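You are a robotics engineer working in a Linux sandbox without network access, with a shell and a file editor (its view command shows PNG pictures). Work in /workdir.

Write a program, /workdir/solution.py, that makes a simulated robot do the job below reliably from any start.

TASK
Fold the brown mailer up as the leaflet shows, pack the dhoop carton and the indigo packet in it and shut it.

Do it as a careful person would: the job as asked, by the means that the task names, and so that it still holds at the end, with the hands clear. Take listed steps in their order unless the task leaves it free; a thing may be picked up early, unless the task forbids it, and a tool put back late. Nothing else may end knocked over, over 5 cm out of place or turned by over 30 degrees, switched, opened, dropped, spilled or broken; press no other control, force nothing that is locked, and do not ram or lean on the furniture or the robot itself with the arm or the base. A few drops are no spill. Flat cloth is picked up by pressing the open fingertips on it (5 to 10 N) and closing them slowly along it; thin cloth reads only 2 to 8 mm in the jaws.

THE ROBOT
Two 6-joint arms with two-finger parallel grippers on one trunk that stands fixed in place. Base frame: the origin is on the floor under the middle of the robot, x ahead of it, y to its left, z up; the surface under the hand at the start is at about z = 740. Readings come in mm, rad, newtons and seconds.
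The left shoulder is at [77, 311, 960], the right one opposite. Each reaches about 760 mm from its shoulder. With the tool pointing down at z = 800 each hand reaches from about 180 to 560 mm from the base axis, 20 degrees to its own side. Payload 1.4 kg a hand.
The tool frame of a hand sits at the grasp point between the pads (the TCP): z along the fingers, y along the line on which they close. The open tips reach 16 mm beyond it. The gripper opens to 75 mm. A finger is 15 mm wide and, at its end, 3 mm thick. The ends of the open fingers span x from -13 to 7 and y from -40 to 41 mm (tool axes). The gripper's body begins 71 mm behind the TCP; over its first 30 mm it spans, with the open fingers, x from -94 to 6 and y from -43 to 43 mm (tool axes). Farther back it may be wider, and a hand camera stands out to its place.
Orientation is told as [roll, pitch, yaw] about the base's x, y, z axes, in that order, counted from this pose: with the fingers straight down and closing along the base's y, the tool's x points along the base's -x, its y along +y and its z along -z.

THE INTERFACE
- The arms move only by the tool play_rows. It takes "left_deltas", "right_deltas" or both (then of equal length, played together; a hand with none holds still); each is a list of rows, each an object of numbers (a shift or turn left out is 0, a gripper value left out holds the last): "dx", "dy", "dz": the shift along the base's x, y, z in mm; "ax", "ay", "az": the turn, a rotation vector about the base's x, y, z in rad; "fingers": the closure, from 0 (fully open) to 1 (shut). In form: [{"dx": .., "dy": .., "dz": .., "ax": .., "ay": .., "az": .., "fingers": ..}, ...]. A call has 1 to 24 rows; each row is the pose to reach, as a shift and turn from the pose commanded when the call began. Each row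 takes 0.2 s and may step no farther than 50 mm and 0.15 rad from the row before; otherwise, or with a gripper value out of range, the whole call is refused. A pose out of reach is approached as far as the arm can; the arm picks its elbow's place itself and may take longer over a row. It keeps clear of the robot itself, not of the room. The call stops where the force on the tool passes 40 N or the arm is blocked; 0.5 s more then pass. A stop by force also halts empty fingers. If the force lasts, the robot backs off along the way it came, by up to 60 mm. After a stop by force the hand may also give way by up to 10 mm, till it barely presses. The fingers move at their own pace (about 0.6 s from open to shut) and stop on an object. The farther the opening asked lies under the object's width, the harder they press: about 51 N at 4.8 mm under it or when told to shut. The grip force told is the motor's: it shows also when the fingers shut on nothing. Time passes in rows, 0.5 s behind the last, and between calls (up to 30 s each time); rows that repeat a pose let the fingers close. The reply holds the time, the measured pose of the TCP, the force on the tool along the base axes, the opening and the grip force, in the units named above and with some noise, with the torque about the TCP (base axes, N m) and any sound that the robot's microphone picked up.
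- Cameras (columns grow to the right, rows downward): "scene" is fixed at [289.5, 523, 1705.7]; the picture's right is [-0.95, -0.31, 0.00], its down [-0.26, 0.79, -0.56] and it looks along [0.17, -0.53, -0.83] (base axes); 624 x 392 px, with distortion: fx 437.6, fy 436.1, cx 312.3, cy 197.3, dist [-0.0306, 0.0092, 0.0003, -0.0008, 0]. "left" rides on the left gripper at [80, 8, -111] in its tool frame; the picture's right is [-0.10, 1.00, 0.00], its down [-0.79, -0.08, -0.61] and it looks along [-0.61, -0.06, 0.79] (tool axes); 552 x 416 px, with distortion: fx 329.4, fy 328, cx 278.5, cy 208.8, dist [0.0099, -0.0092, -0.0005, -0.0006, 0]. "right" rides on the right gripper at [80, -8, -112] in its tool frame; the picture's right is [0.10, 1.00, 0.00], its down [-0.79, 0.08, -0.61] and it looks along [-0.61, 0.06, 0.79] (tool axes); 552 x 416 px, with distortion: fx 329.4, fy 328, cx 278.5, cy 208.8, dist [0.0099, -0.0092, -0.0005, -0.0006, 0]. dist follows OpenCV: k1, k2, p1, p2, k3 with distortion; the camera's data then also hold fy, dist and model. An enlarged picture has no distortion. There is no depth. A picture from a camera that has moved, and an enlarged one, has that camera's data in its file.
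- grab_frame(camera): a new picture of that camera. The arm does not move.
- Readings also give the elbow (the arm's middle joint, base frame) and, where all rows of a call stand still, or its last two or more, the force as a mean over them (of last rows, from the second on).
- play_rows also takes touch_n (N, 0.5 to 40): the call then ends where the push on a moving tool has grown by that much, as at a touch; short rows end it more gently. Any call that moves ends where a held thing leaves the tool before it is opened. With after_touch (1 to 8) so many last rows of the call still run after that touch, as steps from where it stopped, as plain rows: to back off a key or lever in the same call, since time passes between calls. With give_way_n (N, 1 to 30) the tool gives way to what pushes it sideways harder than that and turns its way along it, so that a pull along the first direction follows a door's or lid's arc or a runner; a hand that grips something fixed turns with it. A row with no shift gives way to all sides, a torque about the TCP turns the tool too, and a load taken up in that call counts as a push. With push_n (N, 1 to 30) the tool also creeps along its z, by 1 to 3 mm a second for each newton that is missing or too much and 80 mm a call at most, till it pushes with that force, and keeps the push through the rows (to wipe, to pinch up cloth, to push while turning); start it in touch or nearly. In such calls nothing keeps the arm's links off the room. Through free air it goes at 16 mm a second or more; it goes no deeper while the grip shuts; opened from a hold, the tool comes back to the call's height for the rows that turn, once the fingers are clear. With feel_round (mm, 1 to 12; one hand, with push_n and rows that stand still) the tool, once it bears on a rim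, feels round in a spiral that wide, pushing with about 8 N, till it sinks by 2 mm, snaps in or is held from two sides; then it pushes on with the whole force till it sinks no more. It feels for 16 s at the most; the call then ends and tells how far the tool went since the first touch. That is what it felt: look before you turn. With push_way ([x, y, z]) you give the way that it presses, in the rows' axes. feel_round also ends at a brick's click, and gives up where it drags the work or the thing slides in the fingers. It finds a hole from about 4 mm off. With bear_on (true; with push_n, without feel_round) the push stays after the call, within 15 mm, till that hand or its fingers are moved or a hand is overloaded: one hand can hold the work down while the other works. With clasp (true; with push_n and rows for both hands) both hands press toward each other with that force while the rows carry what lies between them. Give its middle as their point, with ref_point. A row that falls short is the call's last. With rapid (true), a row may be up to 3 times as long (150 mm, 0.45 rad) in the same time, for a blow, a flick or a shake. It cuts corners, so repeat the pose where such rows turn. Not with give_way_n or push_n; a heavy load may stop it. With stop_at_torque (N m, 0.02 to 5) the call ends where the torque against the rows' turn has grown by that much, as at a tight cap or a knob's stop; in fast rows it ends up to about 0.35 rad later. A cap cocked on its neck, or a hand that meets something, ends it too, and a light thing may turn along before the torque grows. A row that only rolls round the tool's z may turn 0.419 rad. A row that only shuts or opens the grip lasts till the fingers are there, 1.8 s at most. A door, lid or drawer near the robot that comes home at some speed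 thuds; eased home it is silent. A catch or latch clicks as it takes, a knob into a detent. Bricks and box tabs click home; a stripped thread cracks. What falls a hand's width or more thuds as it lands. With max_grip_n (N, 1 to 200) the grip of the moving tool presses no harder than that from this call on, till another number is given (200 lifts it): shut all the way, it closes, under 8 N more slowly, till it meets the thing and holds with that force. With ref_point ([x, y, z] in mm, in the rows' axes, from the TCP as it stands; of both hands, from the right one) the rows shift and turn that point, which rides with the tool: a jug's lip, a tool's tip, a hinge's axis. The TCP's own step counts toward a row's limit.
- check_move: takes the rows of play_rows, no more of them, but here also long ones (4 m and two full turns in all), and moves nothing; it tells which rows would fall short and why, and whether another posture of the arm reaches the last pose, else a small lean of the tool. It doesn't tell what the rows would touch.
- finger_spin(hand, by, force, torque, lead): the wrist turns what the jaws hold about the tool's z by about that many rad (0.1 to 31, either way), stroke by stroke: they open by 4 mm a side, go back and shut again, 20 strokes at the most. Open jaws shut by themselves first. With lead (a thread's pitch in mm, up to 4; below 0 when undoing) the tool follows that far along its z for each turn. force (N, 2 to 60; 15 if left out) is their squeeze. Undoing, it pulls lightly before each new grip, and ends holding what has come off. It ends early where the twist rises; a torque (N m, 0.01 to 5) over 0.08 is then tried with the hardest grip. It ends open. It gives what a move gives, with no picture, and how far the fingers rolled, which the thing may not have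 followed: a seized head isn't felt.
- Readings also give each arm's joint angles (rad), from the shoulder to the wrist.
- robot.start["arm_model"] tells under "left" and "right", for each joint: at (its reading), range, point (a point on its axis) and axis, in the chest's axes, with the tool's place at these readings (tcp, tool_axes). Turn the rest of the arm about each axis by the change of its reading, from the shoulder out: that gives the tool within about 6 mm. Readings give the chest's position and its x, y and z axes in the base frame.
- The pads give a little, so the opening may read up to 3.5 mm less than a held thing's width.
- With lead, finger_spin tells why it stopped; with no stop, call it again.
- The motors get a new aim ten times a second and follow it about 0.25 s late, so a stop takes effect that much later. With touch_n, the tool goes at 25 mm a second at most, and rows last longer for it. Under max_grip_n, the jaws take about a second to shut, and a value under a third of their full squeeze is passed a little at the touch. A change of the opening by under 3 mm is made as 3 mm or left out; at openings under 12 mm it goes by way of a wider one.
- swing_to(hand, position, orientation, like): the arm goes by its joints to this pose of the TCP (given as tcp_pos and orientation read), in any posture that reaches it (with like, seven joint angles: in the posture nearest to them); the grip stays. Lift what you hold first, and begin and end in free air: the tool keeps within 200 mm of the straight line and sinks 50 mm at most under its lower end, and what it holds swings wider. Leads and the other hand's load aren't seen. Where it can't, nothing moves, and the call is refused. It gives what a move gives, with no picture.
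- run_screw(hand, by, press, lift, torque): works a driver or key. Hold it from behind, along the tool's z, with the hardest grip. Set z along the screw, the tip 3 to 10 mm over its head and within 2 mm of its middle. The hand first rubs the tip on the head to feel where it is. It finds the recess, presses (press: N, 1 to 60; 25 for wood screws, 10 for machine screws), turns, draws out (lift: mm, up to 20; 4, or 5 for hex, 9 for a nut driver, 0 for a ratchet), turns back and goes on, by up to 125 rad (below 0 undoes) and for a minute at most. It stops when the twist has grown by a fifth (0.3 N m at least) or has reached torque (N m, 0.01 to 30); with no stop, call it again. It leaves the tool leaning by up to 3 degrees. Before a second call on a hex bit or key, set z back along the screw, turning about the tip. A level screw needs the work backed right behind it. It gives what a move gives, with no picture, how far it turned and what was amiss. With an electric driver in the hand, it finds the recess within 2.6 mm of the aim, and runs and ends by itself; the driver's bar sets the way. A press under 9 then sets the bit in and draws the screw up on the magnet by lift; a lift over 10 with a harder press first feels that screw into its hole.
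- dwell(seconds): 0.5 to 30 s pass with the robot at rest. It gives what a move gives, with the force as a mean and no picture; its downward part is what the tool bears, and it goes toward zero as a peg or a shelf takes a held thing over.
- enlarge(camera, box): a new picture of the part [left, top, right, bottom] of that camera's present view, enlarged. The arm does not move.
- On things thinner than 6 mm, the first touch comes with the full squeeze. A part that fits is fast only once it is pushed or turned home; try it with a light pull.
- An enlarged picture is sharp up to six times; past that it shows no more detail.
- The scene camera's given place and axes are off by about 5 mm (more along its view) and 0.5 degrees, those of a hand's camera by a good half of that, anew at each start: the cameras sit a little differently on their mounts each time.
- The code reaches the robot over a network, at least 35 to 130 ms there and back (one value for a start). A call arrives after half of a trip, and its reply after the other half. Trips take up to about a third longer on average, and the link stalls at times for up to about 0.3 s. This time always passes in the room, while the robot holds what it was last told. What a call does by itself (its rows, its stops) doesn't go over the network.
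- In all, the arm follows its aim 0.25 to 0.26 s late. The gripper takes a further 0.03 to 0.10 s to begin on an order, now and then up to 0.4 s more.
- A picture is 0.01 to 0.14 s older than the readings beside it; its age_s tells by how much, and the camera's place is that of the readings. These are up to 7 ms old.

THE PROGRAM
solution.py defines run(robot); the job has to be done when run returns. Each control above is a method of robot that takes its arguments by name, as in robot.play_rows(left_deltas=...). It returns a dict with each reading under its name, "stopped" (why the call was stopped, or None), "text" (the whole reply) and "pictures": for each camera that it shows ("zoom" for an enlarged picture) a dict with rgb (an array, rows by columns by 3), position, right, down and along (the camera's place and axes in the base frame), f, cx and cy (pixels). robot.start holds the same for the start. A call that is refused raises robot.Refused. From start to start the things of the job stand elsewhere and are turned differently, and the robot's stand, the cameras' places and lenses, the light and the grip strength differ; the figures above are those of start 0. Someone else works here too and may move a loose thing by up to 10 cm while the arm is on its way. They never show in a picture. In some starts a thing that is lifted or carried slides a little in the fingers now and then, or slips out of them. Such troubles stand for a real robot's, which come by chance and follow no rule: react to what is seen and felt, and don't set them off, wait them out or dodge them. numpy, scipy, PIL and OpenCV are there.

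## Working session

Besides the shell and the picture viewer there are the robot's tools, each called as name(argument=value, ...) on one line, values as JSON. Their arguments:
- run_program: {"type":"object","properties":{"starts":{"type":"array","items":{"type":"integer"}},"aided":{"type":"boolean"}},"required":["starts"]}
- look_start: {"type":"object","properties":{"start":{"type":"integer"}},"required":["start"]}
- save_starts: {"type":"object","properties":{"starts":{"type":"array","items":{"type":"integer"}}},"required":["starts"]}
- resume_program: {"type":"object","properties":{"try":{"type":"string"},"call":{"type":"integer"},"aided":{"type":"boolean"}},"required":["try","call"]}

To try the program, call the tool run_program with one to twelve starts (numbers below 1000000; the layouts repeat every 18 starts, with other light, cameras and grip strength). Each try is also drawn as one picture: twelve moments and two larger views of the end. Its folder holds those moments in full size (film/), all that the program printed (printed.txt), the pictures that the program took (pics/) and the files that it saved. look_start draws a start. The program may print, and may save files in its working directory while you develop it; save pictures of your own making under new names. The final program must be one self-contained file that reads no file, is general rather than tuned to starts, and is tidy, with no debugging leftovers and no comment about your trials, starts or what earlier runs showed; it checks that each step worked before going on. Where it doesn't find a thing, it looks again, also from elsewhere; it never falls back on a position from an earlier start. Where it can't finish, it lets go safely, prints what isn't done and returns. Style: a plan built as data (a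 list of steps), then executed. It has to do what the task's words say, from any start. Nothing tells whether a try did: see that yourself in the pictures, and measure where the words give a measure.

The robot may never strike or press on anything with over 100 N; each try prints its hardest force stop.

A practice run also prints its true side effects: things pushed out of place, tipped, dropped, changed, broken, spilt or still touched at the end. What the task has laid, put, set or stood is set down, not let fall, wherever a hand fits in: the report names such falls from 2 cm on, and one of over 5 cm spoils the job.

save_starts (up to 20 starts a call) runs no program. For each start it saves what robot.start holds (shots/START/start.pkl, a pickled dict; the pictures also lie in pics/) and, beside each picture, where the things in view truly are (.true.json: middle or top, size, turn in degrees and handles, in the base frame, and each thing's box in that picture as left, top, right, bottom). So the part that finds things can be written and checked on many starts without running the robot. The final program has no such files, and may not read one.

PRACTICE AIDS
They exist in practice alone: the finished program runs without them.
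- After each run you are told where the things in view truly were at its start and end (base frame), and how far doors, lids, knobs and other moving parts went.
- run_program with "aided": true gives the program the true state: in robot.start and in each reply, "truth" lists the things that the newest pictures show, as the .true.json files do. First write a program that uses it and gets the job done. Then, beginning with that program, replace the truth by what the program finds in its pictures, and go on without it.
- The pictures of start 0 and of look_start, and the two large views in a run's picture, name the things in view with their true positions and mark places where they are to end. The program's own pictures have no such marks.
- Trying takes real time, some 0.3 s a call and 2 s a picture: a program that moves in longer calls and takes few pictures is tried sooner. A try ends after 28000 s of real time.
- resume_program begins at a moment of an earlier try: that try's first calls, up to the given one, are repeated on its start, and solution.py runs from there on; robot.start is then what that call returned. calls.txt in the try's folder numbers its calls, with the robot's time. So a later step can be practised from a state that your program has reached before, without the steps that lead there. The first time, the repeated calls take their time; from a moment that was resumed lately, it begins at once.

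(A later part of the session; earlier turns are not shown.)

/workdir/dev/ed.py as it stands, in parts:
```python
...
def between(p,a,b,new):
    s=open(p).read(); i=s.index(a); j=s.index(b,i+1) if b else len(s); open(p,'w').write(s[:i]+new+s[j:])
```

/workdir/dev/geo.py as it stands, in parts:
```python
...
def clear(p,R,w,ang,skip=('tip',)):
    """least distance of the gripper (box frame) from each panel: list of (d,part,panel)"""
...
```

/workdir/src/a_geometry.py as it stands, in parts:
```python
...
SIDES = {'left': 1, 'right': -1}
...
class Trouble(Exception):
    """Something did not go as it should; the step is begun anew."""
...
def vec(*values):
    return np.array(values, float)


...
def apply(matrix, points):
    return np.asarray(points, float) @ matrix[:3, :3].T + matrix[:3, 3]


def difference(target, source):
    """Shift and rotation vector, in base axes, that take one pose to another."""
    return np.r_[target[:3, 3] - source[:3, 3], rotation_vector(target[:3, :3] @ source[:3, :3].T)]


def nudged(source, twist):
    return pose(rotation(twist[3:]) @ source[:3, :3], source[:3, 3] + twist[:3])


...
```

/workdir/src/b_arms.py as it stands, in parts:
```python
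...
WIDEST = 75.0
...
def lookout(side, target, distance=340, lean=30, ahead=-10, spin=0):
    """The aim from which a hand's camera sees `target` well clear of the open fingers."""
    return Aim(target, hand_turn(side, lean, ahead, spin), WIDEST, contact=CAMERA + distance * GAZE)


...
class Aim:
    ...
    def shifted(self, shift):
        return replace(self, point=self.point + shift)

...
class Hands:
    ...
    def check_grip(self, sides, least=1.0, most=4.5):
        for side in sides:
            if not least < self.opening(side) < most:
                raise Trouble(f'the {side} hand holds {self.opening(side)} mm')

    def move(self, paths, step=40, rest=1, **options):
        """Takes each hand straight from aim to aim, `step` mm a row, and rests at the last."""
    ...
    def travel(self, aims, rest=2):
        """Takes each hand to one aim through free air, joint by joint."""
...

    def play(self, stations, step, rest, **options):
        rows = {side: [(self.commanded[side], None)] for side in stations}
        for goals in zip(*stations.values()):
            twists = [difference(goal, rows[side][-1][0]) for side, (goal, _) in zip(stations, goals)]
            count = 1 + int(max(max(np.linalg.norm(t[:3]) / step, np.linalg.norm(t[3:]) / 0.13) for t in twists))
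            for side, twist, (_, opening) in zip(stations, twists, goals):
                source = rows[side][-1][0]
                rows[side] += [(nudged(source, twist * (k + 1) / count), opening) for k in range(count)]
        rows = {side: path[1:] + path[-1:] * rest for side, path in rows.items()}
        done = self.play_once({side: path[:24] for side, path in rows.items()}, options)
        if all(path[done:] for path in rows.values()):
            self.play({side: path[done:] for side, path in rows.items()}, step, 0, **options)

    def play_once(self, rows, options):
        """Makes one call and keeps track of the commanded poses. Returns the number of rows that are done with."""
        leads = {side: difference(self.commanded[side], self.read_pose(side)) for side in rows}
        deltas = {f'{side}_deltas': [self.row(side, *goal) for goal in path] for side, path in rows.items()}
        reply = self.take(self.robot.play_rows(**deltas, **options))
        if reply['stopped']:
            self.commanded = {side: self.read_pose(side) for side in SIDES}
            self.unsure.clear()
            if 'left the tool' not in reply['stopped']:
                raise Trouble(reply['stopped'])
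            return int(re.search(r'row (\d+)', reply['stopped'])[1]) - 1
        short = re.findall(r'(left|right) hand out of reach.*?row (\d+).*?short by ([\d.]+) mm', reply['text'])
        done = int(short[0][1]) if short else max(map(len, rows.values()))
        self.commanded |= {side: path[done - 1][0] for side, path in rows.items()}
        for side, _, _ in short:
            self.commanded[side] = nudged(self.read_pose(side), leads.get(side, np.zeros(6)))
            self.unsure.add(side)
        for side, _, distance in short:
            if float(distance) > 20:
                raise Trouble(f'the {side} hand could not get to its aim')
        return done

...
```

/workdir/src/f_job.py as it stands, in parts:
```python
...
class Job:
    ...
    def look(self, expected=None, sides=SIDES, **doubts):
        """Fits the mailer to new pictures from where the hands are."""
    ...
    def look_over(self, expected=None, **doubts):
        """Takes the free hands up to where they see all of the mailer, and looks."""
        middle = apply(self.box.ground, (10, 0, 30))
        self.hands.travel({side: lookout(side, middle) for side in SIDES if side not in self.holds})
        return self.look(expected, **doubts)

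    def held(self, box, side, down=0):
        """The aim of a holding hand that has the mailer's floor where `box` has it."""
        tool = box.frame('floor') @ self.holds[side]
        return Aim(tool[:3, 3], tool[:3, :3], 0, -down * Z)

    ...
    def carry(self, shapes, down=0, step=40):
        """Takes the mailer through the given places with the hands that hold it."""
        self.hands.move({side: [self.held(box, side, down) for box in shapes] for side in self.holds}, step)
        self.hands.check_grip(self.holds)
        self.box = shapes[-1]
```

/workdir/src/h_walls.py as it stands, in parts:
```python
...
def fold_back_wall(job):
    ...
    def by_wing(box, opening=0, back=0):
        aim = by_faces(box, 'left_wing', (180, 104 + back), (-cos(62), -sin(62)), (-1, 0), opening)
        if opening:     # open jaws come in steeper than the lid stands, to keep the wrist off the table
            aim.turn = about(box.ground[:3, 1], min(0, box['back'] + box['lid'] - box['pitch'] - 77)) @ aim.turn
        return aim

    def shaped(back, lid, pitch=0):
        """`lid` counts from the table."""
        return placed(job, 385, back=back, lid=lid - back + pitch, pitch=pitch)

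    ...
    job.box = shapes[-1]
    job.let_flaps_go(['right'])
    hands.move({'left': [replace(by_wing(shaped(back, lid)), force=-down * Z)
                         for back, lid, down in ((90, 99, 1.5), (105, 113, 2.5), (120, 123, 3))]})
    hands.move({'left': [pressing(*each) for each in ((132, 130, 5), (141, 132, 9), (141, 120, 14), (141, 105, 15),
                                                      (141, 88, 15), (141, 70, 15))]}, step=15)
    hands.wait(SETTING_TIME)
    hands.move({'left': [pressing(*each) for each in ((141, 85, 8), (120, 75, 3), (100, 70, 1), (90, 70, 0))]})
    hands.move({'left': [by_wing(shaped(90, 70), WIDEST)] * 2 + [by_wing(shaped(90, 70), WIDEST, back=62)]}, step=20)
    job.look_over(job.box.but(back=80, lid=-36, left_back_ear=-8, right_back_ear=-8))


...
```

```bash
cd /workdir && cat src/k_lid.py src/z_plan.py dev/wrap.py
```

```text
# ---------------------------------------------------------------------------------------------------
# Steps: the lid
# ---------------------------------------------------------------------------------------------------

def on_lid(box, side, s, v, off=0):
    """The point `s` from the lid's crease and `v` to a side, `off` the lid toward its inside."""
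    return box.point('lid', LID_U + s, SIDES[side] * v, HALF_CARD + off)


def along_lid(box, side, slant):
    """The tool's turn in the plane of the lid, pointing in from a side."""
    return box.axes('lid') @ pointing((-cos(slant), -sin(slant) * SIDES[side], 0), -X)


def beside_lid(box, side, opening, off=0):
    return Aim(on_lid(box, side, 100, 215, off), along_lid(box, side, 55), opening)


def by_lid_edge(box, side, opening=0, force=(0, 0, 0)):
    return Aim(on_lid(box, side, 68, 84), along_lid(box, side, 76), opening, force)


def by_folded_wing(box, side, opening=0, force=(0, 0, 0)):
    return Aim(on_lid(box, side, 58, 56, 1.5), along_lid(box, side, 74), opening, force, (0, 0, TIP))


def behind_wing(box, side, angle, opening, force=0, reach=35, gap=0):
    """The tip of the finger that is on the lid's inside, on the outside of a wing."""
    wing, turn = f'{side}_wing', along_lid(box, side, 74)
    box = box.but(**{wing: angle})
    return Aim(box.point(wing, LID_U + 58, SIDES[side] * (WING_V + reach), -1 - gap), turn, opening,
               force * box.axes(wing)[:, 2], (0, np.sign(turn[:, 1] @ box.axes('lid')[:, 2]) * (opening / 2 + 1), TIP))


def bring_to_middle(job):
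    hold_wall(job, 'left')
    job.carry(way_between(job.box, placed(job, 395, y=0))[1:], down=1, step=12)
    lift_off(job, 'left')
    job.look_over()


def fold_wing(job, side, holder):
    """Sweeps a wing over and pinches it to the lid, while the other hand takes up the push."""
    hands, box = job.hands, job.box
    hands.move({side: [behind_wing(box, side, 0, 55, reach=reach, gap=gap) for reach, gap in ((85, 20), (35, 15))]})
    for path in (((0, 55, 1), (20, 55, 3.5), (45, 55, 3.5)), ((70, 55, 3), (95, 55, 3), (120, 52, 3)),
                 ((140, 38, 2), (160, 24, 1))):
        sweep = [behind_wing(box, side, *each) for each in path]
        hands.move({side: sweep, OTHER[side]: [holder.pushing(holder.force - 0.6 * aim.force, aim.point) for aim in sweep]},
                   step=12)
    hands.move({side: [by_folded_wing(box, side)]}, rest=4)
    hands.check_grip([side], 3.2, 10)
    job.box = box.but(side, wing=172)


def fold_wings(job):
    job.look_over()
    hands, box = job.hands, job.box

    def standing(angle):
        return box.but(lid=angle - box['back'])

    def meeting(angle):
        return replace(by_lid_edge(standing(55), 'right', 60), turn=along_lid(standing(angle), 'right', 76))

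    hands.travel({side: over(box, (30, 250 * sign, 240), hand_turn(side, 35)) for side, sign in SIDES.items()}, rest=0)
    hands.travel({side: beside_lid(standing(angle), side, 60) for side, angle in (('left', 80), ('right', 66))})
    hands.move({'right': [meeting(76).backed(72), meeting(70)]})
    hands.move({'right': [by_lid_edge(standing(64), 'right')]}, rest=3)
    hands.check_grip(['right'])
    hands.move({'right': [by_lid_edge(standing(angle), 'right', force=-Z) for angle in (74, 84, 94)]})
    job.box = standing(94)
    fold_wing(job, 'left', by_lid_edge(job.box, 'right', force=-0.5 * Z))
    hands.move({'right': [by_lid_edge(job.box, 'right', AJAR)]}, rest=2)
    hands.move({'right': [by_lid_edge(job.box, 'right', AJAR).backed(90)]})
    fold_wing(job, 'right', by_folded_wing(job.box, 'left', force=0 * Z))
    hands.wait(SETTING_TIME)
    hands.move({'right': [behind_wing(job.box, 'right', *each) for each in ((150, 40), (125, 55), (100, 60))]
                + [behind_wing(job.box, 'right', 100, 60, gap=gap) for gap in (20, 70)]}, step=15)
    job.box = job.box.but(right_wing=103)
    job.note_hold('left')


def shut_lid(job):
    """The left hand brings the lid down by its folded wing, as the right keeps the tuck flap bent in.
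    Once the flap is behind the front wall, the right hand takes over."""
    hands, box = job.hands, placed(job, 440, y=0, lid=30)

    def behind_flap(lid, flap, reach, force, ahead, gap=0):
        shape = box.but(lid=lid, flap=flap)
        return Aim(shape.point('flap', FLAP_U + reach, 10, HALF_CARD - 5 - gap),
                   box.ground[:3, :3] @ hand_turn('right', 25, ahead), 0, force * shape.axes('flap')[:, 2], (0, 0, TIP))

    def on_top(lid, s, force=0, gap=0):
        shape = box.but(lid=lid)
        return Aim(on_lid(shape, 'right', s, 5, -2 - gap), box.ground[:3, :3] @ hand_turn('right', 15, 15), 0,
                   force * (shape.axes('lid')[:, 2] - Z) / 2, (0, 0, TIP))

    def carrying(lid):
        tool = box.but(lid=lid).frame('lid') @ hold
        return Aim(tool[:3, 3], tool[:3, :3], 0, -2 * Z)

    hands.move({'left': [by_folded_wing(box.but(lid=lid), 'left', 0, -2 * Z) for lid in (15, 30)],
                'right': [over(box, (0, -200, 200), hand_turn('right', 40, 10), 0, contact=(0, 0, TIP)),
                          over(box, (-20, -130, 250), hand_turn('right', 25, 15), 0, contact=(0, 0, TIP))]}, step=25, rest=3)
    job.look(box, flap=15, lid=2)
    box = job.box
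    hold = np.linalg.inv(box.frame('lid')) @ hands.tool('left')
    hands.move({'right': [behind_flap(box['lid'], box['flap'], 46, 0, 15, gap) for gap in (25, 6)]})
    for path in (((30, 15, 46, 4, 15), (30, 35, 46, 6.5, 20)), ((30, 60, 44, 6, 28), (30, 85, 42, 5.5, 36)),
                 ((30, 105, 42, 5, 42), (30, 125, 42, 6.5, 45)), ((40, 128, 42, 7, 50), (50, 128, 40, 7, 55)),
                 ((56, 128, 38, 7, 58), (60, 128, 36, 7, 60)), ((64, 122, 32, 6, 60), (67, 112, 28, 4, 60))):
        sweep = [behind_flap(*each) for each in path]
        hands.move({'right': sweep, 'left': [carrying(each[0]).pushing(-2 * Z - aim.force, aim.point)
                                             for each, aim in zip(path, sweep)]}, step=12)
    hands.move({'right': [behind_flap(67, 100, 28, 0, 60, 15), behind_flap(67, 100, -30, 0, 45, 20), on_top(67, 70, gap=30),
                          on_top(67, 26, gap=12)], 'left': [carrying(67)] * 4}, step=15)
    hands.move({'right': [on_top(67, 26, 7)]}, step=6)
    del job.holds['left']
    hands.move({'left': [hands.here('left')]}, step=10)
    leaving = hands.here('left', 22)
    leaving = Aim(apply(leaving.pose, TIP * Z), about(box.ground[:3, 0], 12) @ leaving.turn, 22, contact=TIP * Z)
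    hands.move({'left': [leaving]}, step=5, rest=2)
    hands.move({'left': [leaving.backed(70), over(box, (0, 220, 150), hand_turn('left', 50, 20), contact=TIP * Z)]}, step=12)
    for lid, force in ((75, 11), (83, 15), (90, 20)):
        hands.move({'right': [on_top(lid, 26, force)]}, step=6)
    hands.move({'right': [on_top(90, 26, gap=25), on_top(90, 92, gap=25)]}, step=20, rest=0)
    hands.move({'right': [on_top(90, 92), on_top(90, 92, 10)]}, step=6, rest=3)
    hands.move({'right': [on_top(90, 92, gap=5), on_top(90, 92, gap=80)]}, step=20)
    job.look_over(box.but(lid=90, flap=90, left_wing=100, right_wing=100))


# ---------------------------------------------------------------------------------------------------
# The plan
# ---------------------------------------------------------------------------------------------------

ATTEMPTS = 3


@dataclass
class Step:
    name: str
    act: Callable
    done: Callable


def folded(crease, least):
    return lambda job: job.box[crease] > least


def latched(side):
    return lambda job: side in job.latched


def found(item):
    return lambda job: item in job.items


def packed(item):
    return lambda job: item in job.packed


PLAN = [
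    Step('find the blank', calibrate, lambda job: job.room is not None),
    *(Step(f'see that the {item.name} is out of the way', partial(set_aside, item=item), found(item))
      for item in (DHOOP, INDIGO)),
    Step('raise the side flaps', raise_side_flaps, side_flaps_raised),
    Step('bring the blank to the work place', bring_to_place, lambda job: lies_at(job.box, placed(job, 340), 18)),
    Step('crease the back wall', crease_back_wall, folded('back', 20)),
    Step('fold up the front wall', fold_front_wall, folded('front', 72)),
    Step('fold up the back wall', fold_back_wall, folded('back', 72)),
    *(Step(f'fold in the {side} {wall} ear', partial(fold_ear, side=side, wall=wall), folded(f'{side}_{wall}_ear', 76))
      for side in SIDES for wall in ('back', 'front')),
    *(Step(f'fold the {side} side wall', partial(fold_side, side=side), latched(side)) for side in SIDES),
    Step('bring the mailer to the middle', bring_to_middle, lambda job: lies_at(job.box, placed(job, 395, y=0), 18)),
    *(Step(f'pack the {item.name}', partial(pack, item=item), packed(item)) for item in (DHOOP, INDIGO)),
    Step('fold the wings', fold_wings, folded('right_wing', 90)),
    Step('shut the lid', shut_lid, folded('lid', 85)),
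]


def let_go(job):
    """Sets down what is carried, takes the push off both hands, opens them, and draws them back and up."""
    hands = job.hands
    job.holds.clear()
    with suppress(*job.mishaps):
        put_back(job)
    for side in SIDES:
        with suppress(*job.mishaps):
            hands.release(side, min(WIDEST, max(hands.opening(side) + 8, 24)))
    for side in 2 * list(SIDES):
        here = hands.here(side)
        if here.point[2] < TABLE + 165:
            with suppress(*job.mishaps):
                hands.move({side: [here.backed(70), here.backed(70).shifted(100 * Z)]}, step=20)


def take_stock(job):
    let_go(job)
    if job.room is not None:
        job.look_over(job.box.but(pitch=0), x=25, y=25, yaw=10, **dict.fromkeys(CREASES, 20))


def carry_out(job, step):
    for job.attempt in range(ATTEMPTS):
        try:
            if job.attempt:
                take_stock(job)
            if not step.done(job):
                step.act(job)
            if step.done(job):
                return True
            print(f'{step.name}: it did not work')
        except job.mishaps as trouble:
            print(f'{step.name}: {trouble}')
    return False


def run(robot):
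    job = Job(robot)
    for index, step in enumerate(PLAN):
        if not carry_out(job, step):
            let_go(job)
            print('Not done:', '; '.join(each.name for each in PLAN[index:]))
            break
# ======================= development wrapper =======================
import sys as _sys, types as _types, pickle as _pickle, io as _io, os as _os, time as _time, traceback as _tb, base64 as _b64, zlib as _zlib
_m=_types.ModuleType('sol'); _m.__dict__.update(globals()); _sys.modules['sol']=_m
for _c in list(globals().values()):
    if isinstance(_c,type) and _c.__module__==Trouble.__module__ and _c is not Trouble: _c.__module__='sol'
_NAME={'front':'front wall','back':'back wall','lid':'lid','flap':'tuck flap'}; _SH={'front':'F','back':'B','lid':'L','flap':'T'}
for _s in SIDES:
    for _k,_n,_h in(('front_ear','front ear','fe'),('back_ear','back ear','be'),('wing','lid wing','w'),('outer','outer wall','o'),('top','wall top','t'),('inner','inner wall','i')):
        _NAME[f'{_s}_{_k}']=f'{_s} {_n}'; _SH[f'{_s}_{_k}']=_s[0]+_h
def _log(*a):
    open('log.txt','a').write(' '.join(str(np.round(x,1).tolist()) if isinstance(x,(np.ndarray,float,np.floating)) else str(x) for x in a)+'\n')
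def _where():
    f=[x for x in _tb.extract_stack() if x.filename==_tb.extract_stack()[-1].filename and not x.name.startswith(('_','<')) and x.name not in('g','play','move','travel','run','carry_out','look','look_over','set_jaws')]
    return '/'.join(x.name for x in f[-2:])
def print(*a): _log('!!',*a)
_REPLAY=_pickle.loads(_zlib.decompress(_b64.b64decode(REPLAY))) if REPLAY else []
def _record(r,kind,value):
    if not r.dry: _pickle.dump((r.calls,kind,value),open('events.pkl','ab'))
def _replayed(r,kind):
    r.calls,k,value=_REPLAY.pop(0); assert k==kind,(r.calls,k,kind); _record(r,k,value)
    if not _REPLAY: _log('-- live after call',r.calls)
    return value
class _Proxy:
    def __init__(s,r): s.r=r; s.start=r.start; s.Refused=r.Refused; s.calls=0; s.fresh={}; s.shape=None; s.dry=type(r).__name__=='Fake'
    def __getattr__(s,k):
        f=getattr(s.r,k)
        def g(**kw):
            if _REPLAY: return _replayed(s,k)
            s.calls+=1; r=f(**kw)
            if k!='grab_frame': _record(s,k,{a:b for a,b in r.items() if a not in('pictures','truth','arm_model')})
            if k=='grab_frame':
                for t in r.get('truth',[]): s.fresh[t['name'].replace('brown mailer ','').strip('{}')]=t
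            else:
                s.fresh={}
                extra=[l for l in r['text'].split('\n') if not l.startswith(('clock','left_','right_','chest','left joints','right joints','stops so far'))]
                if extra and k!='dwell': _log('  >>',s.calls,_where(),' | '.join(extra)[:260])
            return r
        return g
def _true_shape(T,guess):
    H={n:T[k] for n,k in _NAME.items() if k in T}
    if not H: return None
    g=Shape(guess,**{n:t['now'] for n,t in H.items()}); free=PLACE+[n for n in CREASES if n not in H]; free.remove('pitch')
    def make(x): return g.but(pitch=x[0],**dict(zip(free,x[1:])))
    def err(x):
        s=make(x); e=[(x[1:][5:]-[g[n] for n in free[5:]])*.02,[x[3]*.1]]
        for n,t in H.items():
            p=PANELS[n]; ax=s.axes(n)@(p.outward[1],-p.outward[0],0); o=np.array(p.outline); u=(o[0,0]+o[-1,0])/2 if p.crease[0]==0 else p.crease[0]
            d=s.point(n,u,p.crease[1])-t['pivot']; a=np.array(t['axis']); a=a*np.sign(a@ax)
            if 'ear' in n or 'wing' in n: d=d-ax*(d@ax)
            e+=[d,(ax-a)*100]
        return np.concatenate(e)
    return make(least_squares(err,[g['pitch']+.01]+[g[n] for n in free]).x),set(H)
def _text(s,seen=None,ref=None):
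    t='%.0f,%.0f,%.0f y%.1f p%.0f r%.0f '%tuple(s[n] for n in PLACE)
    return t+' '.join('%s=%.0f'%(_SH[n],s[n])+('(%+.0f)'%(ref[n]-s[n]) if ref and abs(ref[n]-s[n])>2.5 else '') for n in CREASES if (abs(s[n])>1.5 or ref and abs(ref[n])>2.5) and (seen is None or n in seen))
def _truth(job,guess):
    r=job.hands.robot; t=_true_shape(r.fresh,Shape(r.shape or guess,**{n:guess[n] for n in PLACE}))
    if t: r.shape=t[0]
    return t
def _spy(job,tag=''):
    r=job.hands.robot
    if r.dry or _REPLAY or not OPT.get('spy'): return
    r.grab_frame(camera='scene'); t=_truth(job,job.box)
    if t:
        s=t[0]; tabs=[f'{h[0]}tab v%.1f z%.1f o%.1f t%.1f'%(*np.abs(apply(np.linalg.inv(s.frame('floor'))@s.frame(h+'_inner'),(0,SIDES[h]*(INNER_V+65.8),1.5))[1:]),s[h+'_outer'],s[h+'_top']) for h in SIDES if s[h+'_inner']+s[h+'_top']>140 and h not in job.latched]
        _log('   spy',tag,*(['F%.1f B%.1f z%.0f r%.0f'%(s['front'],s['back'],s['z'],s['roll'])]+tabs if tabs and OPT.get('tabs') else [_text(*t)]))
_views=[]; _view0=Eyes.view
def _view(s,side):
    if _REPLAY: return None
    v=_view0(s,side); _views.append((s.robot.calls,side,v.camera.copy(),[p.astype('f4') for p in s.hands.parts(side)[:-3]+s.hands.parts(OTHER[side])])); return v
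_look0=Job.look
def _look(job,*a,**k):
    r=job.hands.robot
    if _REPLAY:
        box,fit=_replayed(r,'look'); job.box=Shape(box)
        if isinstance(fit,str): raise Trouble(fit)
        return fit
    try: fit=_look1(job,*a,**k)
    except Trouble as e: _record(r,'look',(dict(job.box),str(e))); raise
    _record(r,'look',(dict(job.box),fit and _types.SimpleNamespace(quality=fit.quality,seen=fit.seen))); return fit
def _look1(job,expected=None,*a,**k):
    r=job.hands.robot; expected=expected or job.box; _views.clear(); t0=_time.time(); fit=bad=None
    try: fit=_look0(job,expected,*a,**k)
    except Trouble as e: bad=e
    t=_truth(job,job.box); q='q%.2f n%d'%(fit.quality,fit.seen.sum()) if fit else 'FAILED'
    if t: d=np.linalg.inv(t[0].ground)@job.box.ground; _log(' look',r.calls,_where(),q,'err[%.1f %.1f %.1f]'%(d[0,3],d[1,3],job.box['yaw']-t[0]['yaw']),_text(*t,job.box))
    else: _log(' look',r.calls,_where(),q,'est',_text(job.box))
    _pickle.dump(dict(views=list(_views),expected=dict(expected),doubts=k,where=_where(),got=dict(job.box),truth=t and dict(t[0]),seen=t and t[1],things=r.fresh,holds=list(job.holds)),open('look%04d.pkl'%r.calls,'wb'))
    if t and OPT.get('truth') and (bad or OPT['truth']>1 or np.hypot(*d[:2,3])>12): _log('  (truth used)'); job.box=Shape(job.box,**{n:t[0][n] for n in['x','y','yaw',*t[1]]}); return fit
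    if bad: raise bad
    return fit
_find0=find_in_view
def find_in_view(view,item,level):
    if _REPLAY: return _replayed(_RB[0],'item')
    P=_find0(view,item,level); r=_RB[0]; _record(r,'item',P); t=r.fresh.get(item.name); s='none'
    if P is not None: s='%.0f,%.0f y%.0f'%(*P[:2,3],np.degrees(np.arctan2(P[1,0],P[0,0])))
    if t: s+=' true %s y%s t%s'%(t['centre'],t.get('yaw'),t.get('tilt'))
    _log(' item',r.calls,_where(),item.name[:5],s); _pickle.dump(dict(view=_views[-1],item=item.name,level=level,got=P,truth=t),open('item%04d.pkl'%r.calls,'wb')); return P
_RB=[]; _share0=share_inside
def share_inside(view,item,box):
    r=_RB[0]
    if _REPLAY: return _replayed(r,'share')
    x=1 if r.dry else _share0(view,item,box); _record(r,'share',x); t=r.fresh.get(item.name); _log(' inside',r.calls,item.name[:5],'%.2f'%x,t and 'true %s y%s t%s'%(apply(np.linalg.inv(box.ground),t['centre']).round(),t.get('yaw'),t.get('tilt'))); return x
_play0=Hands.play
def _play(s,stations,*a,**k):
    _play0(s,stations,*a,**k)
    if OPT.get('spy',0)>1 and OPT.get('in','') in _where(): _spy(s.robot.job)
    if OPT.get('moves') and not s.robot.dry and not _REPLAY and OPT.get('in','') in _where(): _log('    mv',s.robot.calls,_where(),*[x for h in stations for x in(h[0],apply(np.linalg.inv(s.robot.job.box.ground)@s.tool(h),(0,0,TIP)).round().astype(int),'e',(s.read_pose(h)-s.commanded[h])[:3,3].round().astype(int),'F',np.round(s.readings[h+'_ft_force']).astype(int),'w%.1f g%.0f'%(s.opening(h),s.readings[h+'_grip_force']))])
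_wait0=Hands.wait
def _wait(s,sec): _wait0(s,sec); _spy(s.robot.job,'wait')
Eyes.view,Job.look,Hands.play,Hands.wait=_view,_look,_play,_wait
_solve0=solve_calibration
def solve_calibration(*a):
    r=_solve0(*a); _log(' cal',len(r[3]),r[3],{h:np.degrees(o).round(1).tolist() for h,o in r[0].items()},_text(r[2])); return r
Item.__hash__=lambda s:hash(s.name); Item.__eq__=lambda a,b:a.name==b.name
class _Pk(_pickle.Pickler):
    def persistent_id(s,o): return 'robot' if isinstance(o,_Proxy) else None
_marks={}; _carry0=carry_out; _Job0=Job; _run0=run
class _Stop(BaseException): pass
def carry_out(job,step):
    r=job.hands.robot; r.job=job
    if STATE and not _marks and (OPT.get('at') or STATE['name']) not in step.name: return True
    f=_io.BytesIO(); job.hands.readings={k:v for k,v in job.hands.readings.items() if k not in('pictures','truth','arm_model')}; mh=job.__dict__.pop('mishaps'); _Pk(f).dump((job,r.shape)); job.mishaps=mh
    _marks[step.name]=dict(name=step.name,calls=r.calls,job=f.getvalue()); _pickle.dump(_marks,open('state.pkl','wb'))
    if OPT.get('stop') and OPT['stop'] in step.name: raise _Stop
    _log('==',step.name,'call',r.calls,'t=%.0f'%job.hands.readings['clock'],'real %.0f'%(_time.time()-_T0))
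    if r.dry: r.r.step=step.name; r.r.job=job
    return _carry0(job,step)
def Job(robot):
    if not STATE: return _Job0(robot)
    u=_pickle.Unpickler(_io.BytesIO(STATE['job'])); u.persistent_load=lambda p:robot; job,robot.shape=u.load(); robot.calls=STATE['calls']
    job.__dict__={'items':{},'packed':[],'load':None,**job.__dict__,'mishaps':(Trouble,robot.Refused)}
    _it={i.name:i for i in(DHOOP,INDIGO)}; job.items={_it[k.name]:v for k,v in job.items.items()}; job.packed=[_it[k.name] for k in job.packed]
    if robot.dry: robot.r.place(job)
    return job
def run(robot):
    global _T0; _T0=_time.time()
    _RB[:]=[_Proxy(robot)]
    try: _run0(_RB[0])
    except _Stop: _log('stopped')
    except Exception as e: _log('CRASH',repr(e),' < '.join('%s:%d'%(x.name,x.lineno) for x in _tb.extract_tb(e.__traceback__)[::-1][:5])); _sys.stdout.write('CRASH')
    _log('end real %.0f'%(_time.time()-_T0))
```

```bash
cd /workdir && cat rep lg sm ev | head -60; grep -n '>>' runs/084_start24/log.txt | cut -c1-200 | awk 'NR<=14' ; echo; grep -n '>>' runs/084_start26/log.txt | cut -c1-220 | awk 'NR<=12'
```

```text
#!/usr/bin/env python3
"""./rep [NNN] : one compact report per start"""
import sys,glob,re,os
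os.chdir('/workdir'); n=sys.argv[1] if len(sys.argv)>1 else sorted(os.listdir('runs'))[-1][:3]
for d in sorted(glob.glob(f'runs/{n}*')):
    if not os.path.exists(d+'/log.txt'): continue
    L=open(d+'/log.txt').read().split('\n'); out=[]; call=''
    for l in L:
        if m:=re.search(r'(?:call|look|>>|item|inside) (\d+)',l): call=m[1]
        if l.startswith(('!!','CRASH')): out.append(f'   @{call} '+l[:170])
        elif 'thud' in l or 'truth used' in l: out.append('   '+l.strip()[:120])
    st=[l for l in L if l.startswith('==')]; lk=[l for l in L if l.startswith(' look')]
    print(d[5:],st[-1][3:] if st else '',L[-2][:20]); print('\n'.join(out[:8]),end='\n'*bool(out))
    if lk: print('   last',re.sub(r' [lr](fe|be|o)=(8[7-9]|9[01])\b','',lk[-1])[6:200])
#!/bin/bash
# ./lg [run number|-N last N] [grep -v pattern]
cd /workdir; if [[ $1 == -* ]]; then D=$(ls -d runs/* | tail $1); elif [[ -n $1 ]]; then D=$(ls -d runs/$1*); else D=$(ls -d runs/* | tail -1); fi
for d in $D; do echo "### $d"; grep -Ev "${2:-    mv}" $d/log.txt | cut -c1-${W:-230}; done
#!/bin/bash
# joins spy + mv lines: ./sm [run] [from call] [to call]
cd /workdir; D=$(ls -d runs/$1* | tail -1)
python3 - "$D" ${2:-0} ${3:-9999} <<'P'
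import sys,re
spy=''; call=0
for l in open(sys.argv[1]+'/log.txt'):
    l=l.strip()
    if l.startswith('spy'): spy=l[4:].strip(); continue
    m=re.match(r'(mv|look|>>|item) (\d+)',l)
    if m: call=int(m[2])
    if l.startswith('mv'):
        l=re.sub(r'mv (\d+) (\S*/)?(\S*)',lambda m:m[1]+' '+m[3][:9],l).replace(', ',',')+' | '+spy; spy=''
    l=re.sub(r' [lr](fe|be|o)=(89|90)\b| [lr]t=(8[6-9]|90)\b| [lr]i=9[0-4]\b| [FB]=(89|90|91)\b','',l)
    if int(sys.argv[2])<=call<=int(sys.argv[3]): print(l[:210])
P
#!/usr/bin/env python3
"""./ev run from to side : recorded readings"""
import sys,glob,pickle,types,numpy as np
d=glob.glob('/workdir/runs/'+sys.argv[1]+'*')[-1]; f=open(d+'/events.pkl','rb'); a,b=int(sys.argv[2]),int(sys.argv[3])
while f.peek(1):
    c,k,v=pickle.load(f)
    if a<=c<=b and isinstance(v,dict):
        print(c,'t%.1f'%v['clock'],*[f"{h[0]} {np.round(v[h+'_tcp_pos']).astype(int).tolist()} F{np.round(v[h+'_ft_force']).astype(int).tolist()} w{v[h+'_width']} g{v[h+'_grip_force']:.0f}".replace(', ',',') for h in sys.argv[4:] or('left','right')],(v['stopped'] or '')[:60])
45:  >> 254 hold_flaps/play_once left hand out of reach, approached as far as the arm can: row 8 (row 8: the arm would meet the other arm; short by 13.0 mm and 0.175 rad)
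46:  >> 255 hold_flaps/play_once the left forearm leant on something, up to 7 N
47:  >> 256 hold_flaps/play_once left hand out of reach, approached as far as the arm can: row 1 (row 1: the arm would meet the other arm; short by 5.0 mm and 0.035 rad)
48:  >> 257 hold_flaps/play_once left hand out of reach, approached as far as the arm can: row 1 (row 1: the arm would meet the other arm; short by 5.0 mm and 0.035 rad)
49:  >> 258 hold_flaps/play_once left hand out of reach, approached as far as the arm can: row 1 (row 1: the arm would meet the other arm; short by 5.0 mm and 0.035 rad)
50:  >> 259 hold_flaps/play_once left hand out of reach, approached as far as the arm can: row 1 (row 1: the arm would meet the other arm; short by 15.0 mm and 0.017 rad)
51:  >> 260 hold_flaps/play_once left hand out of reach, approached as far as the arm can: row 1 (row 1: the arm would meet the other arm; short by 14.0 mm and 0.017 rad)
52:  >> 261 hold_flaps/play_once left hand out of reach, approached as far as the arm can: row 1 (row 1: the arm would meet the other arm; short by 15.0 mm and 0.017 rad)
53:  >> 262 hold_flaps/play_once left hand out of reach, approached as far as the arm can: row 1 (row 1: the arm would meet the other arm; short by 12.0 mm and 0.017 rad)
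54:  >> 263 hold_flaps/play_once left hand out of reach, approached as far as the arm can: row 1 (row 1: the arm would meet the other arm; short by 14.0 mm and 0.017 rad)
55:  >> 264 hold_flaps/play_once left hand out of reach, approached as far as the arm can: row 1 (row 1: the arm would meet the other arm; short by 15.0 mm and 0.017 rad)
56:  >> 265 hold_flaps/play_once left hand out of reach, approached as far as the arm can: row 1 (row 1: the arm would meet the other arm; short by 13.0 mm and 0.017 rad)
57:  >> 266 hold_flaps/play_once left hand out of reach, approached as far as the arm can: row 1 (row 1: the arm would meet the other arm; short by 14.0 mm and 0.017 rad)
58:  >> 267 hold_flaps/play_once left hand out of reach, approached as far as the arm can: row 1 (row 1: the arm would meet the other arm; short by 14.0 mm and 0.017 rad)

29:  >> 148 fold_ear/play_once left hand out of reach, approached as far as the arm can: row 11 (row 11: the arm would meet the robot's body; short by 3.0 mm and 0.087 rad)
30:  >> 149 fold_ear/play_once left hand out of reach, approached as far as the arm can: row 1 (row 1: the arm would meet the robot's body; short by 3.0 mm and 0.105 rad)
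31:  >> 150 fold_ear/play_once left hand out of reach, approached as far as the arm can: row 1 (row 1: the arm would meet the robot's body; short by 3.0 mm and 0.105 rad)
32:  >> 151 fold_ear/play_once left hand out of reach, approached as far as the arm can: row 1 (row 1: the arm would meet the robot's body; short by 3.0 mm and 0.105 rad)
38:  >> 179 fold_ear/play_once left hand out of reach, approached as far as the arm can: row 9 (row 9: the arm would meet the robot's body; short by 3.0 mm and 0.017 rad)
39:  >> 180 fold_ear/play_once left hand out of reach, approached as far as the arm can: row 4 (row 4: the arm would meet the robot's body; short by 7.0 mm and 0.07 rad)
40:  >> 181 fold_ear/play_once left hand out of reach, approached as far as the arm can: row 1 (row 1: the arm would meet the robot's body; short by 7.0 mm and 0.087 rad)
41:  >> 182 fold_ear/play_once left hand out of reach, approached as far as the arm can: row 1 (row 1: the arm would meet the robot's body; short by 7.0 mm and 0.087 rad)
42:  >> 183 fold_ear/play_once left hand out of reach, approached as far as the arm can: row 1 (row 1: the arm would meet the robot's body; short by 9.0 mm and 0.105 rad)
43:  >> 184 fold_ear/play_once left hand out of reach, approached as far as the arm can: row 1 (row 1: the arm would meet the robot's body; short by 9.0 mm and 0.105 rad)
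44:  >> 185 fold_ear/play_once left hand out of reach, approached as far as the arm can: row 1 (row 1: the arm would meet the robot's body; short by 9.0 mm and 0.105 rad)
45:  >> 186 fold_ear/play_once left hand out of reach, approached as far as the arm can: row 1 (row 1: the arm would meet the robot's body; short by 27.0 mm and 0.07 rad)
```

```bash
cd /workdir && cat dev/ed.py && cat dev/dry2.py
```

```text
def sub(p,a,b):
    s=open(p).read(); assert a in s,(p,a); open(p,'w').write(s.replace(a,b))
def between(p,a,b,new):
    s=open(p).read(); i=s.index(a); j=s.index(b,i+1) if b else len(s); open(p,'w').write(s[:i]+new+s[j:])
"""dry run of solution.py (dev build) with a perfect robot: python3 dev/dry2.py 5 7 ..."""
import sys,os,json,pickle,numpy as np
sys.path.insert(0,'/workdir/dev'); import geo
np.set_printoptions(suppress=True,linewidth=200,precision=0)
def one(n,verbose):
    st=pickle.load(open(f'/workdir/shots/{n}/start.pkl','rb')); T={}
    for c in('scene','left','right'):
        for t in json.load(open(f'/workdir/shots/{n}/pics/000_{c}.true.json'))['things']: T[t['name']]=t
    g={'__name__':'solx'}; exec(compile(open('/workdir/solution.py').read(),'solution.py','exec'),g); G=type('G',(),{k:staticmethod(v) if callable(v) and not isinstance(v,type) else v for k,v in g.items() if not k.startswith('__')})
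    m=T['brown mailer']; blank=G.Shape.flat(x=m['centre'][0],y=m['centre'][1],yaw=m['yaw']+90); out={}; low=[]; ext=[-1e9]
    class Fake:
        Refused=ValueError; dry=True
        def __init__(s):
            s.start=st; s.r=dict(st,text='',stopped=None); s.A={h:G.Arm(h,st) for h in G.SIDES}; s.K={h:geo.Kin(st['arm_model'][h],geo.A(0,0,960.2)) for h in s.A}
            s.q={h:a.home for h,a in s.A.items()}; s.c={h:a.tool for h,a in s.A.items()}; s.step=''; s.job=None; s.w={h:75 for h in s.A}; s.free=False; s.n=0
        def place(s,job):
            s.r=dict(job.hands.readings,text=''); s.c=dict(job.hands.commanded); s.q={h:job.hands.joints(h) for h in s.A}; s.w={h:job.hands.opening(h) for h in s.A}
        def note(s,k,v,info=''):
            if 'hits' in k and '-h' not in sys.argv: return
            key=(s.step,g['_where']().split('/')[-1] if verbose else '',k)
            if key not in out or v<out[key][0]: out[key]=(v,info,s.n)
        def play_rows(s,**k):
            s.n+=1; H=[h for h in s.A if h+'_deltas' in k]; base=dict(s.c); s.r=dict(s.r,text='heard: click, click' if 'side wall' in s.step else ''); job=s.job
            for i in range(len(k[H[0]+'_deltas'])):
                for h in H:
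                    d=k[h+'_deltas'][i]; a=s.A[h]; P=G.nudged(base[h],np.array([d[x] for x in('dx','dy','dz','ax','ay','az')])); df=G.difference(P,s.c[h]); s.c[h]=P
                    assert np.linalg.norm(df[:3])<50 and np.linalg.norm(df[3:])<.15
                    s.q[h],e=a.inverse(P,s.q[h]); s.r[h+'_tcp_pos']=P[:3,3]; s.r[h+'_orientation']=geo.to_rpy(P[:3,:3]); s.r[h+'_joint angles']=np.insert(s.q[h],2,0)
                    if 'fingers' in d: s.w[h]=s.r[h+'_width']=75*(1-d['fingers'])
                    if e>1: s.note('IK '+h[0],-e)
                    mm=np.degrees(np.minimum(s.q[h]-a.low,a.high-s.q[h]))
                    if mm.min()<3: s.note('lim %sj%d'%(h[0],mm.argmin()+1),mm.min())
                    C=G.apply(a.forward(s.q[h]+a.offsets),geo.cl(s.w[h])[0]); far=job.room[1] if job.room else blank.outline()[:,0].max()
                    if (v:=(far+15+.68*(C[:,2]-740)-C[:,0])[C[:,2]<1010].min(initial=99))<10: s.note('leaflet '+h[0],v)
                    if job.room: low.append((s.step,C[C[:,2]<768]))
                    if s.free and '-h' in sys.argv:
                        if (v:=C[:,2].min()-740)<28: s.note('low '+h[0],v)
                        box=job.box if job.room else blank
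                        for nm,p in G.PANELS.items():
                            e_,z=geo.pdist(G.apply(np.linalg.inv(box.frame(nm)),C),p.outline)
                            if (v:=np.hypot(e_,z).min()-1.5)<9: s.note(f'{h[0]} hits {nm}',v)
                (a,ra,ga),(c,rc,gc)=[geo.spheres(s.K[h],s.q[h]) for h in s.K]; D=np.linalg.norm(a[:,None]-c[None],axis=2)-ra[:,None]-rc[None]
                if D.min()<15: i,j=np.unravel_index(D.argmin(),D.shape); s.note('arms',D.min(),f'{ga[i]}/{gc[j]}')
                for h,a,r in(('l',a,ra),('r',c,rc)):
                    d=np.stack([a[:,0]-164,np.maximum(a[:,2]-862,781-a[:,2])],1); v=(np.linalg.norm(np.maximum(d,0),axis=1)+np.minimum(d.max(1),0)-r).min()
                    if v<8: s.note('shelf '+h,v)
            return s.r
        def dwell(s,**k): s.n+=1; return s.r
    f=Fake(); tr=G.Hands.travel
    def travel(s,*a,**k): f.free=True; tr(s,*a,**k); f.free=False
    def look(job,expected=None,*a,**k): job.box=expected or job.box
    G.Hands.travel=travel; G._Job0.look=look; G.Hands.check_grip=lambda *a,**k:None
    g['sight_blank']=lambda job,side,b:G.Sighting(side,0,0,blank,0); g['solve_calibration']=lambda arms,mounts,S:({h:np.zeros(6) for h in arms},mounts,blank,np.zeros(len(S)))
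    if os.path.exists('/workdir/dev/dryitems.py'): exec(open('/workdir/dev/dryitems.py').read(),dict(locals(),np=np))
    g['print']=lambda *a:out.update({(f.step,'',' '.join(map(str,a))[:90]):(0,'',0)})
    d=f'/tmp/dry{n}'; os.makedirs(d,exist_ok=True); os.chdir(d); open('log.txt','w'); g['run'](f)
    L=open('log.txt').read(); txt=f'--- {n}: {f.n} calls '+(L[L.index('CRASH'):].split('\n')[0] if 'CRASH' in L else ''); last=None
    for (step,wh,k),(v,info,c) in out.items():
        txt+=('' if step==last else '\n  '+step+':')+f' [{wh+" "*bool(wh)}{k} {v:.0f}{" "*bool(info)}{info}]'; last=step
    pickle.dump((low,f.job.room,f.job.lane),open('low.pkl','wb'))
    return txt
if __name__=='__main__':
    from multiprocessing import Pool
    N=[int(a) for a in sys.argv[1:] if a.isdigit()] or range(18)
    for t in Pool(2).starmap(one,[(n,'-v' in sys.argv) for n in N],1): print(t)
```

```bash
cd /workdir && cat > /tmp/e.py <<'E'
import sys; sys.path.insert(0,'dev'); from ed import *
between('src/b_arms.py','    def play(self, stations','    def play_once','''    def play(self, stations, step, rest, **options):
        """Takes the hands through commanded poses, each with an opening, in as many calls as it takes."""
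        for _ in range(12):
            rows = {side: path + path[-1:] * rest for side, path in self.rows_through(stations, step).items()}
            done = self.play_once({side: path[:24] for side, path in rows.items()}, options)
            stations, rest = {side: path[done:] for side, path in rows.items()}, 0
            if not all(stations.values()):
                return
        raise Trouble('the hands do not get on')

    def rows_through(self, stations, step):
        rows = {side: [(self.commanded[side], None)] for side in stations}
        for goals in zip(*stations.values()):
            twists = [difference(goal, rows[side][-1][0]) for side, (goal, _) in zip(stations, goals)]
            count = 1 + int(max(max(np.linalg.norm(t[:3]) / step, np.linalg.norm(t[3:]) / 0.13) for t in twists))
            for side, twist, (_, opening) in zip(stations, twists, goals):
                source = rows[side][-1][0]
                rows[side] += [(nudged(source, twist * (k + 1) / count), opening) for k in range(count)]
        return {side: path[1:] for side, path in rows.items()}

''')
sub('src/f_job.py','''        self.hands.move({side: [self.held(box, side, down) for box in shapes] for side in self.holds}, step)
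        self.hands.check_grip(self.holds)
''','''        openings = {side: self.hands.opening(side) for side in self.holds}
        self.hands.move({side: [self.held(box, side, down) for box in shapes] for side in self.holds}, step)
        for side, opening in openings.items():
            self.hands.check_grip([side], opening / 2, opening + 3)
''')
sub('src/f_job.py','''        middle = apply(self.box.ground, (10, 0, 30))
        self.hands.travel({side: lookout(side, middle) for side in SIDES if side not in self.holds})
        return self.look(expected, **doubts)''','''        self.box = expected or self.box
        middle = apply(self.box.ground, (10, 0, 30))
        self.hands.travel({side: lookout(side, middle) for side in SIDES if side not in self.holds})
        return self.look(**doubts)''')
sub('dev/dry2.py','''.min()-1.5)<9: s.note''','''.min()-1.5)<20: s.note''')
E
python3 /tmp/e.py && ./b && OMP_NUM_THREADS=1 python3 dev/dry2.py 7 8 -v -h | cut -c1-700
```

```text
--- 7: 279 calls 
  see that the indigo packet is out of the way: [put (0, 15, 0) [ 510. -389.  740.] 0]
  fold up the front wall: [play_once lim lj4 1]
  fold up the back wall: [play_once l hits left_wing 10]
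  fold the left side wall: [play_once l hits left_top 15] [play_once l hits left_inner 15] [play_once l hits lid 16] [play_once l hits back 17] [play_once l hits left_back_ear 20] [play_once l hits left_wing 17] [play_once l hits left_outer 20]
  fold the right side wall: [play_once r hits right_top 15] [play_once r hits right_inner 15] [play_once r hits lid 16] [play_once r hits back 17] [play_once r hits right_back_ear 20] [play_once r hits right_wing 17] [play_once r hits right_outer 20]
  pack the dhoop carton: [put (180, 15, 0) [385. -14. 743.] 0]
  pack the indigo packet: [put (0, 15, 0) [385. -14. 761.] 0]
  fold the wings: [play_once lim rj4 0]
--- 8: 267 calls 
  fold up the front wall: [play_once lim lj4 0]
  fold up the back wall: [play_once l hits left_wing 11]
  fold the left side wall: [play_once l hits left_top 15] [play_once l hits left_inner 15] [play_once l hits lid 16] [play_once l hits back 17] [play_once l hits left_back_ear 20] [play_once l hits left_wing 17] [play_once l hits left_outer 20]
  fold the right side wall: [play_once r hits right_top 15] [play_once r hits right_inner 15] [play_once r hits lid 16] [play_once r hits back 17] [play_once r hits right_back_ear 20] [play_once r hits right_wing 17] [play_once r hits right_outer 20]
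  pack the dhoop carton: [put (180, 15, 0) [385.   0. 743.] 0]
  pack the indigo packet: [put (180, 30, 0) [385.   0. 761.] 0]
  fold the wings: [play_once lim rj4 0]
```

```bash
cd /workdir && cat > /tmp/e.py <<'E'
import sys; sys.path.insert(0,'dev'); from ed import *
sub('src/h_walls.py','''    hands.move({'left': [by_wing(shaped(90, 70), WIDEST)] * 2 + [by_wing(shaped(90, 70), WIDEST, back=62)]}, step=20)
''','''    clear = by_wing(shaped(90, 70), WIDEST, back=70)
    hands.move({'left': [by_wing(shaped(90, 70), WIDEST)] * 2 + [clear, clear.shifted(vec(-50, 25, 70))]}, step=20)
''')
E
python3 /tmp/e.py && ./b && OMP_NUM_THREADS=1 python3 dev/dry2.py 7 8 -v -h | grep -A1 'back wall' | cut -c1-200; sed -n 28,44p runs/084_start24/log.txt | cut -c1-230; ./ev 084_start24 219 234 left
```

```text
 look 140 fold_ear q0.79 n544 err[0.0 1.4 -0.2] 383,-33,0 y2.3 p0 r0 F=82 B=77 L=-36 lbe=-3 rbe=-3 rt=5(-5) ri=60(+6)
 look 151 fold_ear q0.78 n451 err[0.1 2.8 -0.4] 385,-32,-0 y2.1 p0 r-0 F=82 B=79 L=-38 lbe=86 rbe=-3 rt=5(-5) ri=60(+7)
== fold in the left front ear call 151 t=297 real 471
 look 162 fold_ear q0.83 n511 err[0.3 -0.2 -0.1] 385,-31,-0 y1.8 p-0 r0 F=83 B=78 L=-38 lfe=87 lbe=86 rbe=-3 rt=5(-5) ri=60(+4)
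== fold in the right back ear call 162 t=329 real 540
 look 170 fold_ear q0.85 n599 err[-2.5 -1.0 0.1] 385,-31,0 y1.6 p0 r-0 F=83 B=78 L=-38(+3) lfe=86 lbe=86 lt=6(-6) li=59(+8) rbe=-3
 look 181 fold_ear q0.84 n579 err[-1.4 -2.4 -0.1] 385,-31,-0 y1.6 p0 r-0 F=83(-3) B=79 L=-39(+4) lfe=86(-3) lbe=86 lt=7(-7) li=58(+10) rbe=86
== fold in the right front ear call 181 t=374 real 641
 look 192 fold_ear q0.82 n558 err[-1.5 -1.2 -0.1] 384,-33,-0 y1.4 p-0 r-0 F=83 B=78 L=-39(+5) lfe=86 lbe=86 lt=7(-7) li=58(+10) rfe=87 rbe=86
== fold the left side wall call 192 t=406 real 710
 look 197 fold_side/hold_walls_upright q0.84 n737 err[-1.4 1.3 -0.3] 384,-37,-1 y1.6 p-0 r-0 F=83 L=-39(+4) lfe=86 lbe=86 li=33(+5) rfe=87 rbe=86 ri=34(+3)
 look 206 fold_side/hold_walls_upright q0.87 n409 err[-1.3 1.1 -0.4] 385,-37,-0 y1.3 p0 r-0 F=87 B=87 L=-39(+5) lfe=86 lbe=86(+5) rfe=86(-4) rbe=86 ri=34(+3)
 look 218 fold_side/raise_outer_wall q0.90 n403 err[-1.4 0.6 -0.5] 384,-36,-0 y1.7 p0 r-0 F=87 B=87 L=-39(+6) li=34 rfe=87(-6) rbe=87 ri=34(+3)
!! fold the left side wall: the left hand holds 19.5 mm
 look 241 take_stock q0.81 n733 err[-0.5 0.5 -0.2] 382,-31,-0 y1.7 p0 r-0 F=84 L=-39(+6) lfe=87(-4) lbe=86(-3) lo=50 lt=55(-20) li=37(+23) rfe=87 rbe=86
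 look 244 fold_side/hold_walls_upright q0.84 n745 err[-0.6 2.6 -0.2] 382,-31,-0 y1.7 p0 r-0 F=84 L=-39(+6) lfe=87(-4) lbe=86(-4) lo=50 lt=55(-18) li=37(+21) rfe=87 rbe=86 ro=0
 look 252 fold_side/hold_walls_upright q0.87 n355 err[-1.1 1.8 -0.5] 382,-31,-0 y1.6 p-0 r-0 F=88 B=88 L=-39(+7) lt=55(-14) li=37(+26) rfe=86(-4) rbe=86 rt=1(+5) ri=34(-5)
219 t456.0 l [368,192,895] F[1,0,0] w52.0 g0 
220 t458.0 l [371,148,797] F[4,1,-1] w52.0 g0 
221 t460.1 l [372,85,822] F[-1,2,0] w52.0 g0 
222 t461.7 l [372,75,817] F[-2,3,4] w52.0 g0 
223 t463.1 l [372,72,813] F[0,3,8] w52.0 g1 
224 t464.3 l [372,70,807] F[1,0,7] w52.3 g2 
225 t465.4 l [372,72,798] F[1,0,6] w52.5 g2 
226 t466.6 l [373,72,794] F[1,-3,7] w52.5 g2 
227 t470.0 l [372,54,808] F[-2,2,0] w48.9 g0 
228 t471.4 l [372,48,800] F[0,2,2] w39.8 g0 
229 t472.6 l [372,46,793] F[-1,2,3] w32.0 g1 
230 t474.2 l [373,48,787] F[-1,1,2] w25.2 g0 
231 t475.2 l [372,47,787] F[-2,2,5] w20.0 g27 
232 t477.0 l [372,45,792] F[-1,5,3] w19.5 g50 
233 t478.1 l [372,45,792] F[-1,2,1] w19.5 g49 
234 t479.5 l [374,43,794] F[0,1,0] w27.6 g1 
```

```bash
cd /workdir && ./b "runs/084_start24:left side@218" spy=2 moves=1 in=roll stop="right side" +dev/stop_on_trouble.py 2>/dev/null || (cat > dev/stop_on_trouble.py <<'E'
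def take_stock(job): raise _Stop
E
./b "runs/084_start24:left side@218" spy=2 moves=1 in=roll stop="right side" +dev/stop_on_trouble.py)
```

```text
resume runs/084_start24 218 fold the left side wall
resume runs/084_start24 218 fold the left side wall
```

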